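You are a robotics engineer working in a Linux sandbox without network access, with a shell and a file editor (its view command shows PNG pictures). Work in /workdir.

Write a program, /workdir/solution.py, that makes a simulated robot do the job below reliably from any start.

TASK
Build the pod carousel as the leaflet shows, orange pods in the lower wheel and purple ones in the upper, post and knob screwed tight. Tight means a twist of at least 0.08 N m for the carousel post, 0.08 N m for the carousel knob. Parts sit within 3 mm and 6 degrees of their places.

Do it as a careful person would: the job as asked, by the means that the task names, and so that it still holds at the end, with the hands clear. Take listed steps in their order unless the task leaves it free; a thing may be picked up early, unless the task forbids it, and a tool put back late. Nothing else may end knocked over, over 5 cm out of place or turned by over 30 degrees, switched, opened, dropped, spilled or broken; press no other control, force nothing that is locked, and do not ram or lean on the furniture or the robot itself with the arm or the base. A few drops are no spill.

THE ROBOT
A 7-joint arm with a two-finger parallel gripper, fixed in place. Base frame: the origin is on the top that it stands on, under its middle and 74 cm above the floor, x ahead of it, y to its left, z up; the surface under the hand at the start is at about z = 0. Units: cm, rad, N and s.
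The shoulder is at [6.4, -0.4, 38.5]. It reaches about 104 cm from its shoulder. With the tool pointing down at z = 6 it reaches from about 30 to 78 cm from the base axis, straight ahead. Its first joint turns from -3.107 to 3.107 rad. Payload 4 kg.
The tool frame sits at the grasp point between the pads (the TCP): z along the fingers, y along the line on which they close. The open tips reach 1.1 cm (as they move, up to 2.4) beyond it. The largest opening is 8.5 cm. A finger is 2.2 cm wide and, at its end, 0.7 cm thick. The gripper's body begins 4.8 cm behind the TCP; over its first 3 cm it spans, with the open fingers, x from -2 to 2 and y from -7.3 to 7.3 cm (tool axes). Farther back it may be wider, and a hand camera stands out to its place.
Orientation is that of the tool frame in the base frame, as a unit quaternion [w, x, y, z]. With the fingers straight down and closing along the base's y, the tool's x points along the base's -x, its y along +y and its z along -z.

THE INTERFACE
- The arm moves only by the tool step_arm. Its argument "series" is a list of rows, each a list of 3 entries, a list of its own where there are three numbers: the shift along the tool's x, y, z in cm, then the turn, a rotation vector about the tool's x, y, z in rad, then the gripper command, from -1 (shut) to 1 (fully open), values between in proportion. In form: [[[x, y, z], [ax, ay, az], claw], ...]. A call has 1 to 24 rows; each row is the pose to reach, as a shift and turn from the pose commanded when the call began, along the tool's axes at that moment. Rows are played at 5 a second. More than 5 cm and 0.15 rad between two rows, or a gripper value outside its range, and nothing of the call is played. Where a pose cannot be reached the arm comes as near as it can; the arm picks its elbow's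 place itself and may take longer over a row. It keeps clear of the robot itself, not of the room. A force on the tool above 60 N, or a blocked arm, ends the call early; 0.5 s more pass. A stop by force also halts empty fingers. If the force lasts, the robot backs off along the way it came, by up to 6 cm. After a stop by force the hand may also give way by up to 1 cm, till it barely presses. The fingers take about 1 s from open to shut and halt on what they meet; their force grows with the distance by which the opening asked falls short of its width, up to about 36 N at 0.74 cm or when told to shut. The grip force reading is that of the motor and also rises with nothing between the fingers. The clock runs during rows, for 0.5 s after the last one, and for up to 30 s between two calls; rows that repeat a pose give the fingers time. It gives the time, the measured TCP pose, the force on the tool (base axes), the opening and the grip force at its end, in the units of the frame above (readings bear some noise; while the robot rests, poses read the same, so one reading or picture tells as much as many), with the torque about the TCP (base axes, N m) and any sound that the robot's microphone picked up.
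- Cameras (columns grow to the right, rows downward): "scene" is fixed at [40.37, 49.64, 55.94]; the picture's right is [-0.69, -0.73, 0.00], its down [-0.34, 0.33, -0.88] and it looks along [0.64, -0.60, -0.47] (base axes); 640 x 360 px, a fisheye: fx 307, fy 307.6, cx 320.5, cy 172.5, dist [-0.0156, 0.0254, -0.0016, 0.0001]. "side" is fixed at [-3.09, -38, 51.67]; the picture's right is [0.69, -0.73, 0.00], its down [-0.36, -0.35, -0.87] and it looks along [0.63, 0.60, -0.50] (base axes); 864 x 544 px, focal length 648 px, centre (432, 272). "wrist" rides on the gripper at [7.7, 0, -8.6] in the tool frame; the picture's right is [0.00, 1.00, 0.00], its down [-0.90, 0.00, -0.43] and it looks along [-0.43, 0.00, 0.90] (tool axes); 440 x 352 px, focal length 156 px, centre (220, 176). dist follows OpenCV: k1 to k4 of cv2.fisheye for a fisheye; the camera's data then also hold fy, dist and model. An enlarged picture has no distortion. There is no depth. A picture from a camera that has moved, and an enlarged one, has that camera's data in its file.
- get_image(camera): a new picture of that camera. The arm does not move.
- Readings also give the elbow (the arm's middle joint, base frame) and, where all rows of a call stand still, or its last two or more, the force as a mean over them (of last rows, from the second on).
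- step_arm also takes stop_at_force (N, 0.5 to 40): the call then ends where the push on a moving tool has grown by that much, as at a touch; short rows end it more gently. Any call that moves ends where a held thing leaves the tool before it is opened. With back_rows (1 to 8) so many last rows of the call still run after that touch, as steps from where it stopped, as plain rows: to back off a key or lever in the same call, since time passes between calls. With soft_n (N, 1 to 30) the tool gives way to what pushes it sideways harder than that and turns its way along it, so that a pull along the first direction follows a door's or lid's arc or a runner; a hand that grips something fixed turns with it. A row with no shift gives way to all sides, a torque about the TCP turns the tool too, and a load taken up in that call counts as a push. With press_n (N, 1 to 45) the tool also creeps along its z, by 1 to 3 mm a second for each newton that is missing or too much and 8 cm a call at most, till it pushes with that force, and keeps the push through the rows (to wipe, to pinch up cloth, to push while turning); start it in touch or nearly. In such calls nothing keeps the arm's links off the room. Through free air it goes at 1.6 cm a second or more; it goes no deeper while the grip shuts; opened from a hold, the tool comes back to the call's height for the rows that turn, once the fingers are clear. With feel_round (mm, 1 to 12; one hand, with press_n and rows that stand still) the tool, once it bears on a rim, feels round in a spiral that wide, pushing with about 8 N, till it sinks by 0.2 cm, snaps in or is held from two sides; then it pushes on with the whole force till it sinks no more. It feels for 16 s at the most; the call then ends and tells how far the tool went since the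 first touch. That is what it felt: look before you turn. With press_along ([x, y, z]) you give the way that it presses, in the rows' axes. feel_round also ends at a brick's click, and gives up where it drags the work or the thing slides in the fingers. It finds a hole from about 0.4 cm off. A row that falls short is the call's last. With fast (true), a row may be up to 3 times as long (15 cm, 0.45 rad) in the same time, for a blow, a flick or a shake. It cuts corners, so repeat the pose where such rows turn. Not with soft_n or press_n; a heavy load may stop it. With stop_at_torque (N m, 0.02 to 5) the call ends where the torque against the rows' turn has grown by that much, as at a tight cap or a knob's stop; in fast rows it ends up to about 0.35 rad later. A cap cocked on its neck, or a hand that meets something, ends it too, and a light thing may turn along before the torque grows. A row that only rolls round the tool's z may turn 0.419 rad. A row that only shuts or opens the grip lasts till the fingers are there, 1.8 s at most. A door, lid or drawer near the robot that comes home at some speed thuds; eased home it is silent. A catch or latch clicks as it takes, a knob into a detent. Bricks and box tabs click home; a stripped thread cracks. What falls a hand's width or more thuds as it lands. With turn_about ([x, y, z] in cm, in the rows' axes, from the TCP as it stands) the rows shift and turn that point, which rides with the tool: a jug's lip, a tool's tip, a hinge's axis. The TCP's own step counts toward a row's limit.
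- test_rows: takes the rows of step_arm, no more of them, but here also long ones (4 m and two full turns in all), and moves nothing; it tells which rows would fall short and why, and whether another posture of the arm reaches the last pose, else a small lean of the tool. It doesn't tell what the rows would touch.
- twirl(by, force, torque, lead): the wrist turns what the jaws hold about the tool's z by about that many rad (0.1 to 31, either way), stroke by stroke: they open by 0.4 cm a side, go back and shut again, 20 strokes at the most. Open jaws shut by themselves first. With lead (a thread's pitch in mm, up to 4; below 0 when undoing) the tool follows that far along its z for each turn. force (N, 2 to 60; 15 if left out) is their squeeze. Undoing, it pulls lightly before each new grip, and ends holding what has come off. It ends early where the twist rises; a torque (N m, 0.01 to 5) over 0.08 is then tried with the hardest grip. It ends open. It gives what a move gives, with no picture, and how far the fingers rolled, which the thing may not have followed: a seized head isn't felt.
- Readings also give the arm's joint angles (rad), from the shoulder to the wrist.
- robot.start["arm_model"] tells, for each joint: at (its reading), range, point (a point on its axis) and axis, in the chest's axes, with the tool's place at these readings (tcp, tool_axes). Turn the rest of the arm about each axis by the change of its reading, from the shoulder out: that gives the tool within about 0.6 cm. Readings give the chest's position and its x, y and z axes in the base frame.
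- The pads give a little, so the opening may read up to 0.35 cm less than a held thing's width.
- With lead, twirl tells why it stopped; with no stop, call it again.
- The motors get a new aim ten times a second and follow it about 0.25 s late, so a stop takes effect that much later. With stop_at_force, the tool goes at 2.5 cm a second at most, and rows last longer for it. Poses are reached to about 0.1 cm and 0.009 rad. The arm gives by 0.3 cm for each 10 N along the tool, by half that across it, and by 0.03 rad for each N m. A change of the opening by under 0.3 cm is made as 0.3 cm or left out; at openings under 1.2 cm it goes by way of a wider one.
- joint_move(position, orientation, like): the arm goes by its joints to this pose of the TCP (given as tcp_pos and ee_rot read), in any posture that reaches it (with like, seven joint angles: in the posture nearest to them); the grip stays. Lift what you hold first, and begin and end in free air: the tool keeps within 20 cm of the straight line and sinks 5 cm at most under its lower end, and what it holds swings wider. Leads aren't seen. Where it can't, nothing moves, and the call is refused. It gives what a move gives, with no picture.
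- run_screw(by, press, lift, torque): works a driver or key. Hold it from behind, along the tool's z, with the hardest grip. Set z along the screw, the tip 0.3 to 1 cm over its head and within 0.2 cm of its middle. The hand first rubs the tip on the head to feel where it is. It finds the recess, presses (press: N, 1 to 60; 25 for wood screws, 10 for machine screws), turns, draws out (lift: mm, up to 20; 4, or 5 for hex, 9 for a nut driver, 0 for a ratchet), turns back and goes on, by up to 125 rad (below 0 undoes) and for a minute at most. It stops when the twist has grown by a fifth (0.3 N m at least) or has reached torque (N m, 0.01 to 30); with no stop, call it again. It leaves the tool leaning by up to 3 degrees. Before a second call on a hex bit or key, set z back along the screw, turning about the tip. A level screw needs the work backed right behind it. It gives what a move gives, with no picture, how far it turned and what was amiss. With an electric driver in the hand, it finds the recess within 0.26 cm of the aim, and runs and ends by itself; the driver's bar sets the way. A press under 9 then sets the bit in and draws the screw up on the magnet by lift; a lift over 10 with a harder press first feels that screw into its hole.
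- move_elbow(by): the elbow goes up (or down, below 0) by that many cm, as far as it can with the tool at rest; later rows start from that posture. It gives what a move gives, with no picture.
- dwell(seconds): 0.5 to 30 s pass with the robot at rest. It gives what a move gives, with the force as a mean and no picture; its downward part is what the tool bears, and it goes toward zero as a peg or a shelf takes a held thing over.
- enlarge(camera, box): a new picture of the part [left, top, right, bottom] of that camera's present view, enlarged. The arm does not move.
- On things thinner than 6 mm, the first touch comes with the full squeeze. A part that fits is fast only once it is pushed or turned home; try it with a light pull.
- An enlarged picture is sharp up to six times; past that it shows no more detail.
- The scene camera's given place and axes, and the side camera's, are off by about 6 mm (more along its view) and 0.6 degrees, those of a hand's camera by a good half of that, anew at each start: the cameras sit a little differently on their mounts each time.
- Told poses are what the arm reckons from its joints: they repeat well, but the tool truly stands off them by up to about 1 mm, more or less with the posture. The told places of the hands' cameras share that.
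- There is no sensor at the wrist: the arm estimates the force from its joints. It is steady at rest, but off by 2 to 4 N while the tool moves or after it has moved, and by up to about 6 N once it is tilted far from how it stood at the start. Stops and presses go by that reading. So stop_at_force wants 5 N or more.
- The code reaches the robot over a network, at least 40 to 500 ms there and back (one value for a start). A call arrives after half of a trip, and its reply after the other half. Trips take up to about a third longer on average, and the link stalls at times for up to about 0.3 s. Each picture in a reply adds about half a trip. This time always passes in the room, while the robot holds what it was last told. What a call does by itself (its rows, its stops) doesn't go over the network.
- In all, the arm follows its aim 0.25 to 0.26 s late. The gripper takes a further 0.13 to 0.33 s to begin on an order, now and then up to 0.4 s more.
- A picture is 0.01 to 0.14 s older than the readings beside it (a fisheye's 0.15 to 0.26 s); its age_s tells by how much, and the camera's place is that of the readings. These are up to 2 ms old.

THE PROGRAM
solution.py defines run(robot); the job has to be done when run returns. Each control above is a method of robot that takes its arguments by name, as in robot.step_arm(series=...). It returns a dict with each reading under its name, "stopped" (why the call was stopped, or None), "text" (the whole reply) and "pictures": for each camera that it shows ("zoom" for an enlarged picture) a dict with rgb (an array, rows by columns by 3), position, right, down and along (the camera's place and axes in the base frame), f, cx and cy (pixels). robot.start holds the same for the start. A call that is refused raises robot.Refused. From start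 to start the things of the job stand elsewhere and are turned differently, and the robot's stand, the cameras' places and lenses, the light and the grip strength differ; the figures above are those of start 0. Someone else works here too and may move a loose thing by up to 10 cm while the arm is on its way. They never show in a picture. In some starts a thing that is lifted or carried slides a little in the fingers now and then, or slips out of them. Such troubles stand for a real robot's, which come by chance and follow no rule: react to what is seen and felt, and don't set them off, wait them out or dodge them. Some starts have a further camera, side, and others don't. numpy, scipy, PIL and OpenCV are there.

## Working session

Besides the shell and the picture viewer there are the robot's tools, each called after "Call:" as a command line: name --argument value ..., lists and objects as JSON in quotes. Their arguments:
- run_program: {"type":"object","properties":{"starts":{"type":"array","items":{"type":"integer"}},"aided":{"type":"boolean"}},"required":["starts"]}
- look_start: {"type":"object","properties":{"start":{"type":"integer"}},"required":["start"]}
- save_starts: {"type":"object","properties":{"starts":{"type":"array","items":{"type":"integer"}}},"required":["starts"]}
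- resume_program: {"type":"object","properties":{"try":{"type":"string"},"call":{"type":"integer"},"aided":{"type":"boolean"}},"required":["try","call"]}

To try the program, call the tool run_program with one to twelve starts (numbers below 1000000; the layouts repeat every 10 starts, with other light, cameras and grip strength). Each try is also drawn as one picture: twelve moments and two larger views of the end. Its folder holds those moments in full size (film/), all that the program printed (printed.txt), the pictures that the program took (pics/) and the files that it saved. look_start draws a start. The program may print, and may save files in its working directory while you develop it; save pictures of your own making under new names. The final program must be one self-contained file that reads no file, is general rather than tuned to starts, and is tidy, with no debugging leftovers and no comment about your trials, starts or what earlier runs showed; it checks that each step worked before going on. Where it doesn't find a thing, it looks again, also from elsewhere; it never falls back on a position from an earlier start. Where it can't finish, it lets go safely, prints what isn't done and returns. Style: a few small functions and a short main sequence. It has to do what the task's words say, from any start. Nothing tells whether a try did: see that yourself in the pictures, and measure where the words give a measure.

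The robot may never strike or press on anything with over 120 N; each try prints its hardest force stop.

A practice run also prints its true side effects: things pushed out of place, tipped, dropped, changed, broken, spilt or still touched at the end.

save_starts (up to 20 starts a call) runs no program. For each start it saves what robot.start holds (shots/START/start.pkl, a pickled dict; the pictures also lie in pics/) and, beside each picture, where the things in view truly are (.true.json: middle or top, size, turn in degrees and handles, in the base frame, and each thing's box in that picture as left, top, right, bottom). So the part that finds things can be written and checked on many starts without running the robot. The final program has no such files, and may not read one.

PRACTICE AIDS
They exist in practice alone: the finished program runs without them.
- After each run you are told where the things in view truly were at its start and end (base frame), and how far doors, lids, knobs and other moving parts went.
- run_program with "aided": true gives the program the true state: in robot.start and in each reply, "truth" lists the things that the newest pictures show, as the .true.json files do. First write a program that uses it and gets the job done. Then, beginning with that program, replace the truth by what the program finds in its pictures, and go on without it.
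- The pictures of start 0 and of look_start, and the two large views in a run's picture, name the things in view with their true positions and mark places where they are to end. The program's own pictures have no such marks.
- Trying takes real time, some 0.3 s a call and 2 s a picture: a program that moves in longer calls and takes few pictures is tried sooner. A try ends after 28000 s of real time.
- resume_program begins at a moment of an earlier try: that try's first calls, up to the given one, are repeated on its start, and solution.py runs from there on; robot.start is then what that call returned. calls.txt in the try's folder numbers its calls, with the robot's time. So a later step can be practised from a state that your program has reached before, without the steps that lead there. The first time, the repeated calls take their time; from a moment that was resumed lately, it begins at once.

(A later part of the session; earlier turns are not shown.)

```bash
cd /workdir && cat src/f_job.py
```

```text
# ---------------------------------------------------------------- getting one's bearings

TILES = [[0, 24, 220, 200], [220, 24, 440, 200]]
NOOKS = np.array([(10, 9, 0), (8, 18, 0), (0, 18, 0), (10, -10, 0)])
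CALIBRATION_POSES = [(135, 0, (7.7, 0, 33)), (120, 0, (0, 0, 14)), (70, 0, (7, 9, 15)), (30, 25, (0, 0, 19)),
                     (0, 0, (10, 0, 17)), (-50, 0, (1, 0, 13)), (-90, 0, (7, -9, 15)), (-120, 25, (3, 0, 15))]


def sweep(arm, xy, yaws, frames):
    """Pictures taken while the hand turns round high over a place."""
    out = np.subtract(xy[:2], SHOULDER[:2])
    xy = SHOULDER[:2] + out * np.clip(norm(out), 32, 58) / norm(out)
    views = []
    for yaw in sorted(yaws, reverse=bool(arm.q[6] > 0)):
        for q in chain(arm.q, joints(shift([*xy, 38]) @ pointing(heading(out) + yaw * DEG, 0)))[1:]:
            arm.swing(q)
        views += [arm.picture(frame) for frame in frames]
    return views


def wood_colour(views, point, share):
    """The table's colour round a point, taken at this percentile of the pixels there."""
    ground = GROUND[norm(GROUND - point * [1, 1, 0], axis=1) < 30]
    samples = []
    for view in views:
        pixels = view.project(ground)
        column, row = pixels[view.inside(pixels)].astype(int).T
        samples.append(view.image[row, column, 1:][~view.hand_mask()[row, column]])
    return np.percentile(np.vstack(samples), share, axis=0)


def find_foot(arm):
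    here = place_of(arm.pose)
    arm.line(lifted(arm.aim, 36))
    for angle, frames in product((0, 30, -30, 60, -60), ([None], TILES)):
        place = carry(turn(Z, angle * DEG), [here * 42 / norm(here[:2]) if angle else here])[0]
        views = sweep(arm, place, (-135, -45, 45, 135), frames)
        wood = wood_colour(views, place, 70)
        feet = [foot for view in views for foot in detect(view, wood, view.hand_mask(), [], [FOOT])]
        for foot in sorted(feet, key=lambda foot: -foot.match)[:2]:
            sweep(arm, foot.middle, [np.copysign(144, arm.q[6])], [])
            view = arm.zoom([foot], 3)
            if settle(view, foot, 1.0) and fit(view, [foot], [0.3, 0.3, 0.8, 0, 0, 0]) > 0.4:
                return foot
    raise GiveUp('the foot was not found')


def calibrate(arm, foot):
    """Finds the camera's true place on the hand and the table's level, from how the foot looks from several sides."""
    relief, sights = arm.room.relief(), []
    for yaw, lean, aim in CALIBRATION_POSES:
        yaws = heading(foot.middle) + np.add(yaw, (0, 15, -15, 30, -30)) * DEG
        tools = shift(foot.middle) @ pointing(yaws, lean * DEG) @ shift(np.negative(aim))
        safe = [tool for tool in tools[strain(tools, 0) < 2] if not relief.danger(carry(tool, arm.body()))]
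        if safe:
            arm.travel(safe[0])
            view, seen = arm.zoom([foot]), Thing(FOOT, foot.pose)
            if fit(view, [seen], [0.5, 0.5, 0.5, 0, 0, 0]) and fit(view, [seen], [0.1, 0.1, 0.2, 0, 0, 0]) > 0.45:
                sights.append((view.told, carry(inv(view.camera), [seen.point(1)])[0]))
    if len(sights) < 5:
        raise Retry('too few views of the foot')

    def misfit(x):
        misses = []
        for told, seen in sights:
            miss, way = carry(inv(told @ shift(x[:3]) @ turn(x[3:6])), [x[6:]])[0] - seen, seen / norm(seen)
            misses.append((miss - 0.75 * way * (miss @ way)) / (0.001 * norm(seen)))
        return np.concatenate([*misses, x[:3] / 0.5, x[3:6] / 0.007, [(x[8] - 1) / 0.15]])

    x = least_squares(misfit, [0] * 6 + [*foot.point(1)], loss='soft_l1').x
    arm.mount, arm.datum, foot.pose = shift(x[:3]) @ turn(x[3:6]), up(1 - x[8]), shift([*x[6:8], 0])
    arm.pose, arm.aim = arm.datum @ arm.pose, arm.datum @ arm.aim


def survey(arm):
    """Finds the foot, calibrates the camera on it and maps the table."""
    foot = find_foot(arm)
    views = sweep(arm, foot.middle, range(-144, 145, 72), TILES)
    wood = wood_colour(views, foot.middle, 58)
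    arm.room = Room([foot], wood).mapped(views)
    calibrate(arm, foot)
    for view in views:
        view.camera = arm.datum @ view.told @ arm.mount
    arm.room = Room([foot], wood, arm.room.find_leaflet(views)).mapped(views)
    arm.surveyed = True


def look_closely(arm, view, shape):
    """Enlarges whatever in the view may be a pod that has fallen on or under something, and takes it in if it is one."""
    room, known = arm.room, arm.room.stack + arm.room.loose
    for stray in strays(view, room.wood, shape, known)[:3]:
        zoom = arm.zoom([resting(shape, 0, 0, view.on_level(long_axis(stray)[0], 2))], 4)
        for blob in strays(zoom, room.wood, shape, known)[:2]:
            if pod := explain_askew(zoom, blob, shape, known):
                room.add(pod)


def look_round(arm, place, shape):
    """Looks for a part of this shape round a place."""
    with suppress(Retry):
        if arm.look_at(place, arm.room.eyes, (32, 38)):
            view = arm.picture([95, 0, 345, 200])
            if shape in PODS and shape in arm.room.upset:
                look_closely(arm, view, shape)
            arm.room.see(view)
            arm.room.see(arm.picture())


def places_to_search(room, shape):
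    """Places all over the table, those near where such a part was last come first, and then the nooks under the robot."""
    places = GROUND[(room.clearings() > 4) & (norm(GROUND - room.stack[0].middle, axis=1) < 55)]
    while len(places) > 20:
        hints = [thing.middle for thing in room.missed + room.doubted if thing.shape is shape] or [room.stack[0].middle]
        place = places[KDTree(hints).query(places)[0].argmin()]
        yield place
        room.upset.add(shape)
        places = places[norm(places - place, axis=1) > 17]
    yield from NOOKS


def search(arm, shape):
    """The handiest loose part of this shape; if none is known, looks round the table for one."""
    room, places = arm.room, places_to_search(arm.room, shape)
    while not (parts := [thing for thing in room.loose if thing.shape is shape]):
        if (place := next(places, None)) is None:
            room.doubted.clear()
            raise (Retry if len(room.eyes) < 100 else GiveUp)(f'no {shape.name} was found')
        look_round(arm, place, shape)
    relief = room.relief()
    return max(parts, key=lambda part: part.match + (0.02 if shape in PODS else -0.002) * norm(part.middle)
               - 9 * np.isinf(awkwardness(relief, part)))


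def confirm(arm, part):
    """Looks at the part and its neighbours from where the hand is; returns it as it lies now, if it is there."""
    room = arm.room
    room.see(arm.picture())
    for near in room.like(part)[:1]:
        view, seen = arm.zoom([near], 1.5), replace(near)
        others = [thing for thing in room.loose + room.stack if thing is not near and norm(thing.middle - part.middle) < 20]
        settle(view, seen, 0.3, others)
        if settle(view, seen, 0.08, others) > part.shape.least and visible_edges(view, [seen], others)[2] > 0.4:
            near.pose, near.match, near.blur = seen.pose, seen.match, seen.blur
            return near
        room.see(view)


def examine(arm, part, eyes):
    """Looks at a doubtful part from two more sides; returns it, or forgets it if it does not show."""
    for _ in range(2):
        if arm.look_at(part.middle, eyes) and (seen := confirm(arm, part)):
            return seen
    for thing in arm.room.like(part):
        arm.room.loose.remove(thing)
        arm.room.doubted.append(thing)


def pods_in(wheel, stack):
    return [thing for thing in stack if thing.shape in PODS and abs(thing.pose[2, 3] - wheel.pose[2, 3]) < 1]


def cups_of(wheel):
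    return wheel.pose @ shift(CUPS + 0.35 * Z)


def fit_carousel(view, stack, others):
    """Fits the place of the carousel and the turn of each wheel; returns how well they match."""
    fit(view, stack, [0.3, 0.3, 0, 0, 0, 0.06], others)
    for wheel in (thing for thing in stack if thing.shape is WHEEL):
        tier = [wheel] + pods_in(wheel, stack)
        rest = others + [thing for thing in stack if thing not in tier]
        if visible_edges(view, tier, rest)[2] > 0.3:
            fit(view, tier, [0, 0, 0, 0, 0, 0.06], rest)
    return fit(view, stack, [0.05, 0.05, 0, 0, 0, 0], others)


def apart(things, others):
    return max(norm(thing.middle - other.middle) for thing, other in zip(things, others))


def carousel_in_place(arm):
    """Whether the carousel, seen from where the hand is, stands as it is believed to."""
    stack, view = arm.room.stack, arm.zoom(arm.room.stack)
    seen = [Thing(thing.shape, thing.pose) for thing in stack]
    before, after = match(view, stack, arm.load), fit_carousel(view, seen, arm.load)
    return after > 0.33 and (apart(seen, stack) < 0.25 or after < before + 0.05)


def trace_carousel(view, stack, others):
    """The stack, moved to the place and turn nearby at which it matches the view best."""
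    steps, found = box(range(-13, 14), range(-13, 14), [0]), []
    for angle in range(-40, 50, 10) if any(thing.shape is WHEEL for thing in stack) else [0]:
        turned = shift(stack[0].middle) @ turn(Z, angle * DEG) @ shift(-stack[0].middle)
        points, normals, _ = visible_edges(view, [Thing(thing.shape, turned @ thing.pose) for thing in stack], others)
        if len(points) > 20:
            fine, rough = (view.edge(view.project(points + steps[:, None]), normals, blur).mean(1) for blur in (2.0, 8.0))
            for step in steps[np.argsort(0.5 * rough - fine)[:3]]:
                seen = [Thing(thing.shape, shift(step) @ turned @ thing.pose) for thing in stack]
                found.append((fit(view, seen, [0.4, 0.4, 0, 0, 0, 0.06], others), seen))
    return max(found, key=lambda option: option[0])[1] if found else stack


def locate_carousel(arm, eyes):
    """Goes to look down on the carousel and corrects its place; returns the view."""
    stack = seen = arm.room.stack
    for attempt in range(4):
        if arm.look_at(seen[0].point(12 if len(stack) > 1 else 2), eyes, (30, 36) if attempt else (21, 26, 32)):
            seen = trace_carousel(arm.picture(), stack, arm.load) if attempt else stack
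            seen, view = [Thing(thing.shape, thing.pose) for thing in seen], arm.zoom(seen)
            if fit_carousel(view, seen, arm.load) > 0.37:
                stack[:] = seen
                return view
    raise Retry('the carousel was not seen')


def shows(view, part, stack):
    """Whether the view shows a part in its place on the carousel; a pod's place in its cup is corrected."""
    others = [thing for thing in stack if norm(thing.middle - part.middle) > 0.5 or thing.shape is not part.shape]
    seen = Thing(part.shape, part.pose)
    score = fit(view, [seen], [0.08, 0.08, 0, 0, 0, 0], others)
    if score > 0.5 and part.shape in PODS and norm(seen.middle - part.middle) < 0.35:
        part.pose = seen.pose
    return score > 0.41


def inspect(arm):
    """Looks whether the last parts are on the carousel, from up to three sides, and strikes out those that are not."""
    room, eyes = arm.room, []
    wheels = [k for k, thing in enumerate(room.stack) if thing.shape is WHEEL]
    doubtful = {len(room.stack) - 1, *range(wheels[-1] + 1 if wheels else 99, len(room.stack))} - {0}
    for _ in range(3):
        view = locate_carousel(arm, eyes)
        doubtful = {k for k in doubtful if not shows(view, room.stack[k], room.stack + arm.load)}
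        if not doubtful:
            return
    for k in sorted(doubtful, reverse=True):
        room.note_fall(room.stack.pop(k))
    raise Retry('a part is missing from the carousel')


def look_after(arm, part):
    """Looks where a part has fallen: on the table, and on the carousel if that was under it."""
    room = arm.room
    look_round(arm, part.middle * [1, 1, 0], part.shape)
    if norm((part.middle - room.stack[0].middle)[:2]) < 9 + part.shape.radius:
        locate_carousel(arm, [])
        if part.shape is still_to_do(room.stack)[0]:
            seats = carousel_seats(room.stack, part.shape)
            landed = Thing(part.shape, seats.poses[norm(place_of(seats.poses - part.pose), axis=1).argmin()], 0.5)
            if norm((landed.middle - part.middle)[:2]) < 1.5 and shows(arm.zoom([landed], 3), landed, room.stack):
                (room.loose if seats.screwed else room.stack).append(landed)
        inspect(arm)


# ---------------------------------------------------------------- planning holds and places

SPINS = np.arange(0, 360, 15) * DEG
HOVER, LIFT, CLEAR = 7.0, 2.5, 1.5
POST_TOP = 14.95


def tips_level(tools, width):
    return carry(tools, box((-1.1, 1.1), (-width / 2 - 1.15, width / 2 + 1.15), [tip(width)]))[..., 2].min(1)


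def grasps(part, fine=False):
    """The tool poses that close across the part, with the finger tips just clear of what lies under them."""
    axis, (height, width) = part.pose[:3, 2], part.grip
    if part.lying:
        yaws, rolls = heading(axis) + np.array([0, np.pi]), np.arange(-24, 25, 12) * DEG
        heights = (3.5, 6, 9) if part.shape is POST else [height]
    else:
        step = 90 if part.shape is WHEEL else 5 if fine else 15
        yaws, rolls, heights = heading(part.pose[:3, 0]) + np.arange(45, 405, step) * DEG, [0], [height]
    yaw, roll, lean, height = box(yaws, rolls, np.arange(-60, 71, 5 if fine else 10) * DEG, heights).T
    tools = shift(place_of(part.pose @ up(height))) @ turn(Z, yaw) @ turn(X, roll) @ pointing(0, lean) @ up(1.1 - tip(width))
    rise = np.maximum(0, (1.05 if part.shape is WHEEL else 0.2) - tips_level(tools, width))
    return (up(rise) @ tools)[rise < 1.1 * (np.cos(lean) + abs(np.sin(lean))) - 0.3]


def hold_of(tool, part):
    """The part's pose in the hand. A round part counts as turned about its axis until it is square to the fingers."""
    hold = inv(tool) @ part.pose
    return hold if part.shape is WHEEL else hold @ turn(Z, -np.arctan2(hold[1, 0], hold[1, 1]))


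def rate(relief, tools, opening, rise):
    """The cost of working at these tool poses and of rising from them."""
    cost = strain(tools, rise) + 1.5 * (1 + tools[:, 2, 2]) + 0.5 * np.maximum(-tools[:, 2, 0], 0) + 25 * abs(tools[:, 2, 1])
    some = np.isfinite(cost)
    cost[some] += relief.crowding(carry(tools[some], hand_points(round(opening, 1))))
    return cost


def awkwardness(relief, part, slant=np.pi):
    """The least cost of taking a part with the hand at most so far off its axis."""
    tools = grasps(part)
    tools = tools[tools[:, :3, 2] @ part.pose[:3, 2] <= -np.cos(slant)]
    return rate(relief, tools, part.grip[1] + 0.9, HOVER).min()


@dataclass
class Seats:
    """Poses at which a part may be put down, their costs, and the length of the straight way down to them."""
    poses: np.ndarray
    costs: np.ndarray
    run_in: float
    screwed: bool = False

    def best(self, relief, shape, hold, effort=None):
        """The least cost, and its seat, for a part that has this pose in the hand."""
        if self.screwed and (hold[2, 2] > -np.cos(2 * DEG) or norm(hold[:2, 3]) > 0.25):
< truncated lines 315-345 >
...          + 0.3 * np.maximum(25 - distances(relief.at(GROUND, 3) < 20), 0)
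            + 0.25 * np.maximum(15 - distances(~room.floor), 0))
    poses, costs = [], []
    for _ in range(7):
        k = cost.argmin()
        for yaw in heading(GROUND[k]) + np.array([90, 130, -90, -130] if tilt else [0]) * DEG:
            seat = resting(shape, tilt, yaw, GROUND[k])
            spins = SPINS[::12 if tilt else 2]
            poses += list(seat.pose @ turn(Z, spins))
            costs += len(spins) * [cost[k] + awkwardness(relief, seat, (2 if shape in THREADS and not tilt else 63) * DEG)]
        cost[norm(GROUND - GROUND[k], axis=1) < 9] = 99
    return Seats(np.array(poses), np.array(costs), 1.0)


def ways_on(room, part):
    """Where a part can go once it is held, each with the cost of the detour: to its place, or to be taken afresh."""
    if part.shape is still_to_do(room.stack)[0]:
        yield 0, carousel_seats(room.stack, part.shape)
    yield 8, table_seats(room, part, 0)
    for tilt in part.shape.rests:
        if tilt % 180:
            yield 18, table_seats(room, part, tilt)


@dataclass
class Plan:
    """Where the tool comes down, where it grips, and how far it is open."""
    entry: np.ndarray
    tool: np.ndarray
    opening: float


def plan_grasp(arm, part, limit):
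    """How to take the part, if possible so that it can go straight to its place."""
    room, shape, tools = arm.room, part.shape, grasps(part, limit > 10)
    relief, cleared = room.relief(), room.relief(part)
    openings = part.grip[1] + np.array([1.6, 0.9])
    costs = np.array([rate(relief, tools, opening, HOVER) for opening in openings]) + [[0], [0.7]]
    costs[costs >= limit] = np.inf
    costs += arm.effort(up(HOVER) @ tools) + 0.1 * norm(place_of(tools) - part.middle, axis=1)
    total = np.full(costs.shape, np.inf)
    for detour, seats in ways_on(room, part):
        known = {}
        for k in np.flatnonzero(costs.min(0) + detour < total.min()):
            hold = hold_of(tools[k], part)
            key = tuple(hold[:3, 2:].round(1).ravel() + 0)
            if key not in known:
                known[key] = seats.best(cleared, shape, hold)[0]
            total[:, k] = np.minimum(total[:, k], costs[:, k] + detour + known[key])
        if total.min() < costs.min() + detour + 8:
            break
    width, k = np.unravel_index(total.argmin(), total.shape)
    return Plan(tools[k], tools[k], openings[width]) if np.isfinite(total.min()) else None


def plan_pull(arm, part):
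    """How to draw out a part that cannot be taken from above: the hand reaches in along the table and comes back with it."""
    room, width, relief = arm.room, part.grip[1], arm.room.relief(part)
    leans = np.array([-20, -8, 8, 20, 35, 50, 65]) * DEG
    yaw, lean, level, depth, length = box(SPINS, leans, (0.2, 1.6), (0, 0.8, 1.5), (5, 9, 14)).T
    outward = -np.sign(lean)[:, None] * turn(Z, yaw)[:, :3, 0]
    tools = shift(part.middle + depth[:, None] * outward) @ pointing(yaw, lean) @ up(1.1 - tip(width))
    tools, backs = up(np.maximum(0, level - tips_level(tools, width))) @ tools, length[:, None] * outward
    opening = min(np.ptp(np.vstack(part.pieces), axis=0)[:2].max() + 1, 8)
    cost = strain(tools, 0) + level + 2 * depth + 15 / length
    cost[(level >= part.middle[2]) | (depth > 0.35 * width)] = np.inf
    cost += 2 * np.maximum(6 - room.clearings()[KDTree(GROUND).query(part.middle + backs)[1]], 0)
    for share in (0, 0.25, 0.5, 0.75):
        some = np.isfinite(cost)
        points = carry((shift(share * backs) @ tools)[some], hand_points(round(opening, 1)))
        cost[some] += relief.crowding(points + 99 * Z * relief.sheltered(points)[..., None]) / 2
    entries, some = shift(backs) @ tools, np.isfinite(cost)
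    if some.any():
        cost[some] += rate(room.relief(), entries[some], opening, HOVER) + arm.effort(up(HOVER) @ entries[some])
    k = cost.argmin()
    return Plan(entries[k], tools[k], opening) if np.isfinite(cost[k]) else None


def in_the_way(room):
    """A part to move before its time, if any: one that the carousel will hem in, or one that hems in the next part."""
    foot, (due, *later) = room.stack[0], still_to_do(room.stack)
    now, then = room.relief(), room.relief(also=[Thing(CAROUSEL, foot.pose)])
    for part in room.loose:
        if part.shape in later and part.shape is not BEARING and norm(part.middle - foot.middle) < 25:
            if awkwardness(now, part) + 10 < min(awkwardness(then, part), 25):
                return part
    parts = [part for part in room.loose if part.shape is due]
    if not any(np.isfinite(awkwardness(now, part)) for part in parts):
        for part, other in product(parts, room.loose):
            if other is not part and np.isfinite(awkwardness(now, other) + awkwardness(room.relief(other), part)):
                return other


# ---------------------------------------------------------------- handling

THREADS = {POST: (1.25, 17), KNOB: (1.0, 25)}   # the pitch in mm, and the least turn that brings the part home
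TIGHT = 0.15
NUDGES = np.array([(0, 0), (0, 0), (1, 0), (-1, 0), (0, 1), (0, -1), (2, 0), (-2, 0)]) @ [0.17 * X, 0.17 * Y]
SIDESTEPS = np.vstack([radius * circle(16) for radius in np.arange(0, 4, 0.6)])


def approach(arm, shape, part):
    """Brings the hand over the part, or any of this shape; returns it, just seen, and the plan to take it."""
    seen, eyes = None, []
    for _ in range(8):
        part = part or search(arm, shape)
        hemmed_in = np.isinf(awkwardness(arm.room.relief(), part)) and (len(eyes) > 2 or not part.askew)
        plan = hemmed_in and plan_pull(arm, part) or plan_grasp(arm, part, 6 * 2 ** len(eyes))
        if plan and seen and close(arm.aim, up(HOVER) @ plan.entry):
            return part, plan
        if plan:
            arm.travel(up(HOVER) @ plan.entry)
            arm.grip(plan.opening)
        seen = plan and confirm(arm, part)
        part = seen or examine(arm, part, eyes)
    raise Retry(f'found no hold on the {shape.name}')


def clasp(arm, part):
    """Shuts the fingers on the part, on a pod only as far as it takes; tells whether they hold it as they should."""
    for opening in (4.5, 4.1) if part.shape in PODS else [0]:
        arm.grip(opening)
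        if arm.squeeze > 10:
            return -0.45 < arm.opening - part.grip[1] < 0.3
    return False


def pull_out(arm, part, plan):
    """Draws the part along the table to where the hand came down, and lets go of it."""
    arm.failed.append(arm.aim)
    if arm.line(plan.entry, 10):
        arm.line(plan.tool, 10)
        clasp(arm, part)
        arm.line(plan.entry, 20)
    arm.grip(plan.opening)
    arm.line(up(HOVER) @ arm.aim)
    arm.room.loose.remove(part)
    arm.room.note_fall(Thing(part.shape, plan.entry @ inv(plan.tool) @ part.pose))


def lift(arm):
    """Raises the held part a little, first drawing it out from under whatever hangs over it."""
    relief, hull = arm.room.relief(), carry(arm.held.pose, arm.held.shape.hull)
    if relief.sheltered(carry(arm.aim, hull)).any():
        body, tools = np.vstack([hull, hand_points(round(arm.opening, 1))]), shift(SIDESTEPS + 0.6 * Z) @ arm.aim
        cost = [relief.danger(carry(tool, body)) for tool in tools] + norm(SIDESTEPS, axis=1) + strain(tools, HOVER)
        for tool in tools[[0, cost.argmin()]]:
            arm.line(tool)
    arm.line(up(LIFT) @ arm.aim)


def take(arm, part, plan):
    """Lifts the part off the table."""
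    tool = plan.tool
    force = 7 if arm.room.relief().to_leaflet(carry(tool, arm.body())).min() > 0 else 15
    arm.line(up(HOVER - 3) @ tool, force)
    if not ((arm.line(tool, force) or close(arm.pose, tool, 0.45)) and clasp(arm, part)):
        arm.grip(plan.opening)
        arm.line(up(HOVER) @ tool)
        arm.failed.append(up(HOVER) @ tool)
        raise Retry(f'the fingers missed the {part.shape.name}')
    arm.room.loose.remove(part)
    arm.held, arm.setbacks = Thing(part.shape, hold_of(arm.pose, part)), 0
    arm.held.pose = shift(-arm.held.middle * Y) @ arm.held.pose
    lift(arm)


def bring(arm, seats):
    """Carries the held part over the best of the seats; returns that, and whether the part was there already."""
    cost, seat = seats.best(arm.room.relief(), arm.held.shape, arm.held.pose, arm.effort)
    if not np.isfinite(cost):
        raise Retry(f'no way to put the {arm.held.shape.name} down')
    goal = up(seats.run_in + CLEAR) @ seat @ inv(arm.held.pose)
    there = close(arm.aim, goal)
    arm.carry_to(goal)
    return seat, there


def lower(arm, seat, gap, force):
    """Lowers the held part until it is gap over its seat or touches; returns the height that is left."""
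    tool = seat @ inv(arm.held.pose)
    if arm.load[0].pose[2, 3] < seat[2, 3] + 1 or arm.line(up(0.7) @ tool, force, 0.3):
        arm.line(up(gap) @ tool, 6, 0.15)
    return arm.load[0].pose[2, 3] - seat[2, 3]


def release(arm, rise):
    shape, arm.held = arm.held.shape, None
    arm.grip(shape.grip[1] + 0.8)
    arm.line(up(rise) @ arm.aim)


def set_aside(arm, seats):
    """Puts the held part down on the table."""
    for attempt in range(4):
        seat, there = bring(arm, seats)
        if attempt and there:
            break
        arm.check_hold()
    part = Thing(arm.held.shape, seat, 0.5)
    lower(arm, seat, -1.0, 7)
    release(arm, HOVER)
    arm.room.upset.add(part.shape)
    arm.room.loose.append(part)


def insert(arm, seats, seat, nudge):
    """Lowers the held part into its seat, aiming off by a nudge; if it does not go in, lifts it out again."""
    shape, above = arm.held.shape, arm.aim
    aimed = shift(turn(Z, heading(np.cross(Z, above[:3, 1])))[:3, :3] @ nudge) @ seat
    arm.line(up(seats.run_in + 0.4) @ aimed @ inv(arm.held.pose))
    gap, force, enough = (0.1, 7, 0.5) if shape in PODS else (0.1, 7, 0.8) if seats.screwed else (-0.3, 12, 0.35)
    left = lower(arm, aimed, gap, force)
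    if enough < left < seats.run_in - 1.15:
        left = lower(arm, shift(place_of(arm.load[0].pose - aimed) * [1, 1, 0]) @ aimed, gap, force)
    seated = (0.25 if seats.screwed else -1) < left <= enough
    if not seated:
        arm.line(up(seats.run_in + CLEAR - left) @ arm.aim)
    return seated


def screw(arm):
    """Turns the held part down its thread until it is tight."""
    shape, arm.held = arm.held.shape, None
    (pitch, least), rolled = THREADS[shape], 0
    for _ in range(7):
        reply = arm.robot.twirl(by=31, force=20, torque=TIGHT, lead=pitch)
        arm.finish(reply, arm.aim)
        rolled += reply['fingers rolled']
        tight = 'rose to the torque' in reply['text']
        if tight and (rolled > least or reply['fingers rolled'] < 0.5):
            break
    arm.aim = arm.pose
    arm.grip(shape.grip[1] + 1.6)
    arm.line(up(HOVER) @ arm.aim)
    if not (tight and rolled > least):
        raise GiveUp(f'the {shape.name} could not be screwed tight')


def mount(arm):
    """Puts the held part in its place on the carousel."""
    shape, stack, nudges, checked, steady = arm.held.shape, arm.room.stack, iter(NUDGES), False, False
    for _ in range(len(NUDGES) + 4):
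        seats = carousel_seats(stack, shape)
        seat, there = bring(arm, seats)
        if checked and there and insert(arm, seats, seat, next(nudges, NUDGES[0])):
            break
        arm.check_hold()
        if steady or carousel_in_place(arm):
            checked, steady = True, False
        else:
            before = stack.copy()
            inspect(arm)
            checked, steady = False, apart(stack, before) < 0.2
    else:
        put_down(arm)
        raise Retry(f'the {shape.name} did not go into place')
    if seats.screwed:
        screw(arm)
    else:
        release(arm, max(seats.run_in + CLEAR, 5))
    stack.append(Thing(shape, seat))


def best_way(arm, ways):
    """The cheapest of the ways on for the held part."""
    relief, options = arm.room.relief(), []
    for detour, seats in ways:
        options.append((detour + seats.best(relief, arm.held.shape, arm.held.pose)[0], detour, seats))
        if options[-1][0] < detour + 8:
            break
    return min(options, key=lambda option: option[:2])[1:]


def put_down(arm):
    set_aside(arm, best_way(arm, [way for way in ways_on(arm.room, arm.load[0]) if way[0]])[1])


def let_down(arm):
    """Lowers the held part until it touches the table, however it may sit in the fingers, and lets go of it."""
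    shape = arm.held.shape
    spots = place_of(table_seats(arm.room, arm.load[0], 0).poses[::12]) * [1, 1, 0] + (tip(arm.opening) + 0.3) * Z
    tools = (shift(spots)[:, None] @ pointing(SPINS, 0)).reshape(-1, 4, 4)
    rise = 2 + max(shape.height, 2 * shape.radius)
    tool = tools[(rate(arm.room.relief(), tools, 8.5, rise) + arm.effort(up(rise) @ tools)).argmin()]
    with suppress(Retry):
        arm.travel(up(rise) @ tool)
    if arm.held:
        arm.line(up(tool[2, 3] - arm.aim[2, 3]) @ arm.aim, 7, 0.4)
        arm.room.note_fall(arm.load[0])
        release(arm, rise)


def advance(arm, shape):
    """Fetches a part and mounts it or, where the hold or the time does not suit that, puts it down to be taken afresh."""
    if arm.held:
        arm.setbacks += 1
        if arm.setbacks > 3:
            return let_down(arm)
        arm.check_hold()
    elif arm.room.fallen:
        return look_after(arm, arm.room.fallen.pop())
    else:
        early = in_the_way(arm.room)
        part, plan = approach(arm, early.shape if early else shape, early)
        arm.grip(plan.opening)
        if not close(plan.entry, plan.tool):
            return pull_out(arm, part, plan)
        take(arm, part, plan)
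    detour, seats = best_way(arm, ways_on(arm.room, arm.load[0]))
    if detour:
        set_aside(arm, seats)
    else:
        mount(arm)
        inspect(arm)


# ---------------------------------------------------------------- the job

ORDER = [FOOT, POST, BEARING, WHEEL] + 4 * [ORANGE] + [SLEEVE, WHEEL] + 4 * [PURPLE] + [KNOB]


def still_to_do(stack):
    shapes = ORDER.copy()
    for thing in stack:
        shapes.remove(thing.shape)
    return shapes


def build(arm):
    tries = Counter()
    while shapes := still_to_do(arm.room.stack):
        tries[len(shapes)] += 1
        if tries[len(shapes)] > 24:
            raise GiveUp(f'the {shapes[0].name} could not be mounted')
        try:
            advance(arm, shapes[0]) if arm.surveyed else survey(arm)
        except Retry as trouble:
            print('Trying again:', trouble)


def stand_clear(arm):
    """Puts down whatever is still held and lifts the hand away."""
    for way in (put_down, let_down):
        with suppress(Retry):
            if arm.held:
                way(arm)
    arm.line(lifted(arm.aim, 30))


def run(robot):
    arm = Arm(robot, Room([], None))
    try:
        build(arm)
    except GiveUp as trouble:
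        print(f'Not finished: {trouble}. Not mounted:', ', '.join(shape.name for shape in still_to_do(arm.room.stack)))
    stand_clear(arm)
```

```bash
cd /workdir && sed -n 95,215p runs/027_start164/trace.txt | cut -c1-260
```

```text
70 201   . joint  p [21.68 41.91 14.07] F [-0.1 -0.1 -0.7] o 2.2 g 0.1 
71 202   . step_  p [21.78 41.89  9.32] F [-0.8 -2.   0.5] o 2.2 g 0.0 
72 203   . step_  p [21.7  41.88  9.41] F [-0.8 -1.7  0.5] o 3.0 g 0.0 
72 203   confirm <post [21.5  42.5   1.12] m0.50>
74 203   = confirm <post [21.56 42.4   1.12] m0.57> pic32 m0.57 err[ 0.06 -0.1   0.02] tilt 94/94
74 203   plan_grasp <post [21.56 42.4   1.12] m0.57> 6
74 203   = plan_grasp [21.78 41.82  2.38] yaw111 lean60 o3.0 
74 203  = approach (<post [21.56 42.4   1.12] m0.57>, [21.78 41.82  2.38] yaw111 lean60 o3.0) 
74 203  take <post [21.56 42.4   1.12] m0.57> [21.78 41.82  2.38] yaw111 lean60 o3.0
75 208   . step_ stop_at_force=7 p [21.71 41.8   6.35] F [-0.6 -0.1  0.5] o 3.0 g 0.0 
76 210   . step_ stop_at_force=7 p [21.77 41.81  2.37] F [ 0.1 -0.6  0.6] o 3.0 g 0.2 
77 212   . step_  p [21.76 41.8   2.38] F [ 0.1 -0.2  2. ] o 1.36 g 32.7 
78 213   . step_  p [21.73 41.81  4.89] F [ 0.3  0.2 -1.8] o 1.36 g 33.0 
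78 213  set_aside
78 213   bring
79 216    . step_  p [21.76 41.77 30.04] F [-1.1 -0.2 -2.2] o 1.36 g 32.9 
80 218    . joint  p [21.49 41.64 32.01] F [ 0.6 -0.2 -2.2] o 1.36 g 32.4 
81 218    REFUSED joint_move [21.12 41.42 33.99] [ 1.43  0.09  0.    2.29  1.23  0.32 -0.51] [ 0.93  0.16 -0.03  2.39  1.28 -0.39 -0.33] it found no way ther
82 220    . joint  p [21.5  41.72 31.74] F [-0.8 -0.1 -2.3] o 1.36 g 32.9 
83 222    . joint  p [21.1  41.42 33.99] F [-1.2  0.1 -3.2] o 1.36 g 32.2 
84 222    REFUSED joint_move [20.79 41.21 35.99] [ 1.66  0.2   0.    2.06  0.92  0.84 -0.29] [ 1.39  0.09 -0.04  2.29  1.22  0.33 -0.49] it found no way ther
85 224    . joint  p [22.05 42.03 35.12] F [-0.5 -0.7 -1.8] o 1.36 g 33.3 
86 224    REFUSED joint_move [20.79 41.21 35.99] [ 1.66  0.2   0.    2.06  0.92  0.84 -0.29] [ 1.45  0.14 -0.09  2.18  1.09  0.58 -0.41] it found no way ther
87 224    REFUSED joint_move [21.76 41.87 35.59] [ 1.56  0.17 -0.05  2.12  1.    0.71 -0.35] [ 1.45  0.14 -0.09  2.18  1.09  0.58 -0.41] it found no way ther
88 226    . step_  p [21.74 41.88 35.61] F [-1.3  1.5 -1. ] o 1.36 g 32.9 
89 226    REFUSED joint_move [20.79 41.21 35.99] [ 1.66  0.2   0.    2.06  0.92  0.84 -0.29] [ 1.41  0.18 -0.21  2.11  1.02  0.74 -0.36] it found no way ther
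90 228    . step_  p [20.75 41.17 36.01] F [-1.1  1.3 -1.7] o 1.36 g 32.5 
91 228    REFUSED joint_move [20.46 41.01 37.99] [ 1.67  0.32  0.    1.76  0.69  1.2  -0.02] [ 1.35  0.22 -0.36  2.05  0.99  0.91 -0.36] it found no way ther
92 228    REFUSED joint_move [21.49 41.37 36.9 ] [ 1.51  0.27 -0.18  1.91  0.84  1.06 -0.19] [ 1.35  0.22 -0.36  2.05  0.99  0.91 -0.36] it found no way ther
93 230    . step_  p [21.47 41.37 36.89] F [-0.9  0.1 -2.9] o 1.36 g 31.9 
94 230    REFUSED joint_move [20.46 41.01 37.99] [ 1.67  0.32  0.    1.76  0.69  1.2  -0.02] [ 1.36  0.29 -0.36  1.9   0.89  1.1  -0.24] it found no way ther
95 230    REFUSED joint_move [21.25 41.33 37.24] [ 1.52  0.31 -0.18  1.83  0.79  1.15 -0.13] [ 1.36  0.29 -0.36  1.9   0.89  1.1  -0.24] it found no way ther
96 231    . step_  p [21.22 41.3  37.23] F [ 0.8  1.2 -0.7] o 1.36 g 32.8 
97 231    REFUSED joint_move [20.46 41.01 37.99] [ 1.67  0.32  0.    1.76  0.69  1.2  -0.02] [ 1.37  0.33 -0.37  1.82  0.84  1.19 -0.17] it found no way ther
98 231    REFUSED joint_move [20.95 41.29 37.4 ] [ 1.52  0.33 -0.18  1.79  0.77  1.2  -0.1 ] [ 1.37  0.33 -0.37  1.82  0.84  1.19 -0.17] it found no way ther
99 233    . step_  p [21.3  40.74 37.49] F [-0.1  0.5  0. ] o 1.36 g 33.2 
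100 233    REFUSED joint_move [20.46 41.01 37.99] [ 1.67  0.32  0.    1.76  0.69  1.2  -0.02] [ 1.37  0.34 -0.37  1.79  0.82  1.24 -0.14] it found no way ther
101 234    . step_  p [21.29 40.59 37.47] F [-2.4  0.7 -1.1] o 1.36 g 32.4 stopped in row 1: the arm was blocked (hand on something outside); the commanded pose is now the measured one
101 234   !! bring Retry the arm found no way
101 234  !! set_aside Retry the arm found no way
101 234  PRINT Trying again: the arm found no way
101 234  ======== advance 1 post cpu 44
101 234  check_hold
102 234   measure 0.54 0.47 0.46
102 234  = check_hold 0.00 pic33 hold [-0.78 -0.    1.18] axis [-0.56  0.   -0.83] err[-0.06 -0.1   0.18] tilt 40/40
102 234  set_aside
102 234   bring
103 237    . joint  p [21.39 40.36 37.09] F [-1.1  1.6 -0.1] o 1.36 g 32.7 the arm was blocked (hand on something outside); the commanded pose is now the measured one
103 237   !! bring Retry the arm was stopped on its way (the arm was blocked (hand on something outside); the commanded pose is now the measured one)
103 237  !! set_aside Retry the arm was stopped on its way (the arm was blocked (hand on something outside); the commanded pose is now the measured one)
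103 237  PRINT Trying again: the arm was stopped on its way (the arm was blocked (hand on something outside); the commanded pose is now the measured one)
103 237  ======== advance 1 post cpu 46
103 237  check_hold
104 237   measure 0.54 0.47 0.46
104 237  = check_hold 0.00 pic34 hold [-0.78 -0.    1.18] axis [-0.56  0.   -0.83] err[-0.08 -0.05  0.1 ] tilt 39/39
104 237  set_aside
104 237   bring
105 241    . joint  p [21.46 40.13 37.06] F [-1.3  0.1 -1.4] o 1.36 g 32.8 the arm was blocked; the commanded pose is now the measured one
105 241   !! bring Retry the arm was stopped on its way (the arm was blocked; the commanded pose is now the measured one)
105 241  !! set_aside Retry the arm was stopped on its way (the arm was blocked; the commanded pose is now the measured one)
105 241  PRINT Trying again: the arm was stopped on its way (the arm was blocked; the commanded pose is now the measured one)
105 241  ======== advance 1 post cpu 49
105 241  check_hold
106 241   measure 0.54 0.47 0.46
106 241  = check_hold 0.00 pic35 hold [-0.78 -0.    1.18] axis [-0.56  0.   -0.83] err[-0.12 -0.1   0.07] tilt 39/39
106 241  set_aside
106 241   bring
107 246    . joint  p [21.53 39.9  36.95] F [-0.8  0.  -1.3] o 1.36 g 32.4 the arm was blocked (hand on something outside); the commanded pose is now the measured one
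107 246   !! bring Retry the arm was stopped on its way (the arm was blocked (hand on something outside); the commanded pose is now the measured one)
107 246  !! set_aside Retry the arm was stopped on its way (the arm was blocked (hand on something outside); the commanded pose is now the measured one)
107 246  PRINT Trying again: the arm was stopped on its way (the arm was blocked (hand on something outside); the commanded pose is now the measured one)
107 246  ======== advance 1 post cpu 51
107 246  let_down
108 248   . joint  p [24.54 42.95 27.37] F [-0.8 -0.6  0.2] o 1.36 g 32.2 
109 250   . joint  p [27.48 45.43 17.82] F [-0.8 -0.6  0. ] o 1.36 g 33.0 
110 256   . step_ stop_at_force=7 p [27.5  45.47  8.3 ] F [0.3 1.  0.6] o 1.36 g 32.9 
111 257   . step_ stop_at_force=7 p [27.5  45.49  7.52] F [-1.3 -0.5  1. ] o 1.36 g 33.4 stopped in row 4: the force on the tool changed by as much as was asked; the commanded pose now lies on the row's line, as far along as the tool got
111 257   release 15.10
112 259    TRUTH carousel post [26.8, 40.3, 1.1] tilt 94 nearest known [21.5, 42.5, 1.1]
112 259    . step_  p [27.5  45.49  7.51] F [-1.1 -0.1  0.8] o 2.2 g 0.1 
113 261    . step_  p [27.47 45.51 22.73] F [-0.7 -0.5  1.8] o 2.2 g 0.0 
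113 261  ======== advance 1 post cpu 52
113 261  look_after <post [27.11 44.81  6.34] m0.00>
113 261   look_round [27.11 44.81  0.  ] post
114 262    . joint  p [25.46 42.01 23.16] F [-2.   1.2  1.6] o 2.2 g 0.1 
116 262  ======== advance 1 post cpu 59
116 262  in_the_way
116 262  approach post None
116 262   search post
116 262   = search <post [27.12 41.61  1.12] m0.49> 
116 262   plan_grasp <post [27.12 41.61  1.12] m0.49> 6
116 262   = plan_grasp [26.97 41.33  2.78] yaw61 lean40 o3.0 
117 274   . joint  p [26.75 44.1  13.73] F [-0.6 -0.5  0.4] o 2.2 g 0.0 
118 277   . joint  p [27.14 43.58  9.21] F [-1.8  1.2  0.2] o 2.2 g 0.1 
119 280   . joint  p [26.93 41.3   9.76] F [ 0.5  0.8 -0.5] o 2.2 g 0.1 
120 281   . step_  p [26.93 41.31  9.76] F [ 0.4  0.7 -0.7] o 3.0 g 0.0 
120 281   confirm <post [27.12 41.61  1.12] m0.49>
122 281   = confirm <post [26.53 40.34  1.12] m0.37> pic39 m0.37 err[-0.27  0.14  0.02] tilt 94/94
122 281   plan_grasp <post [26.53 40.34  1.12] m0.37> 6
122 281   = plan_grasp [27.55 42.26  2.78] yaw61 lean40 o3.0 
122 281  = approach (<post [26.53 40.34  1.12] m0.37>, [27.55 42.26  2.78] yaw61 lean40 o3.0) 
122 281  take <post [26.53 40.34  1.12] m0.37> [27.55 42.26  2.78] yaw61 lean40 o3.0
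123 286   . step_ stop_at_force=7 p [27.6  42.28  6.77] F [-1.8 -1.4  0.7] o 3.0 g 0.1 
124 289   . step_ stop_at_force=7 p [27.54 42.23  2.82] F [0.1 0.4 0.1] o 3.0 g 0.1 
125 290   . step_  p [27.54 42.22  2.83] F [-0.2  0.1  0.2] o 1.4 g 32.7 
126 291   . step_  p [27.58 42.24  5.35] F [-1.3  0.3 -1.8] o 1.4 g 33.2 
126 291  set_aside
126 291   bring
127 294    . step_  p [27.53 42.22 22.04] F [-1.4 -0.3 -2.2] o 1.4 g 32.5 
128 297    . joint  p [22.25 45.28 13.31] F [ 0.4 -0.1  0. ] o 1.4 g 32.6 
129 300    . joint  p [22.64 43.4  12.99] F [0.5 1.1 0.5] o 1.4 g 33.0 the arm was blocked (hand on something outside); the commanded pose is now the measured one
129 300   !! bring Retry the arm was stopped on its way (the arm was blocked (hand on something outside); the commanded pose is now the measured one)
129 300  !! set_aside Retry the arm was stopped on its way (the arm was blocked (hand on something outside); the commanded pose is now the measured one)
129 300  PRINT Trying again: the arm was stopped on its way (the arm was blocked (hand on something outside); the commanded pose is now the measured one)
129 300  ======== advance 1 post cpu 63
129 300  check_hold
130 300   measure 0.44 0.36 0.36
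131 300   measure 0.42 0.35 0.34
131 300  = check_hold 0.00 pic41 hold [-2.74  0.   -0.04] axis [-0.81 -0.   -0.58] err[-0.02 -0.06  0.04] tilt 35/36
131 300  set_aside
131 300   bring
```

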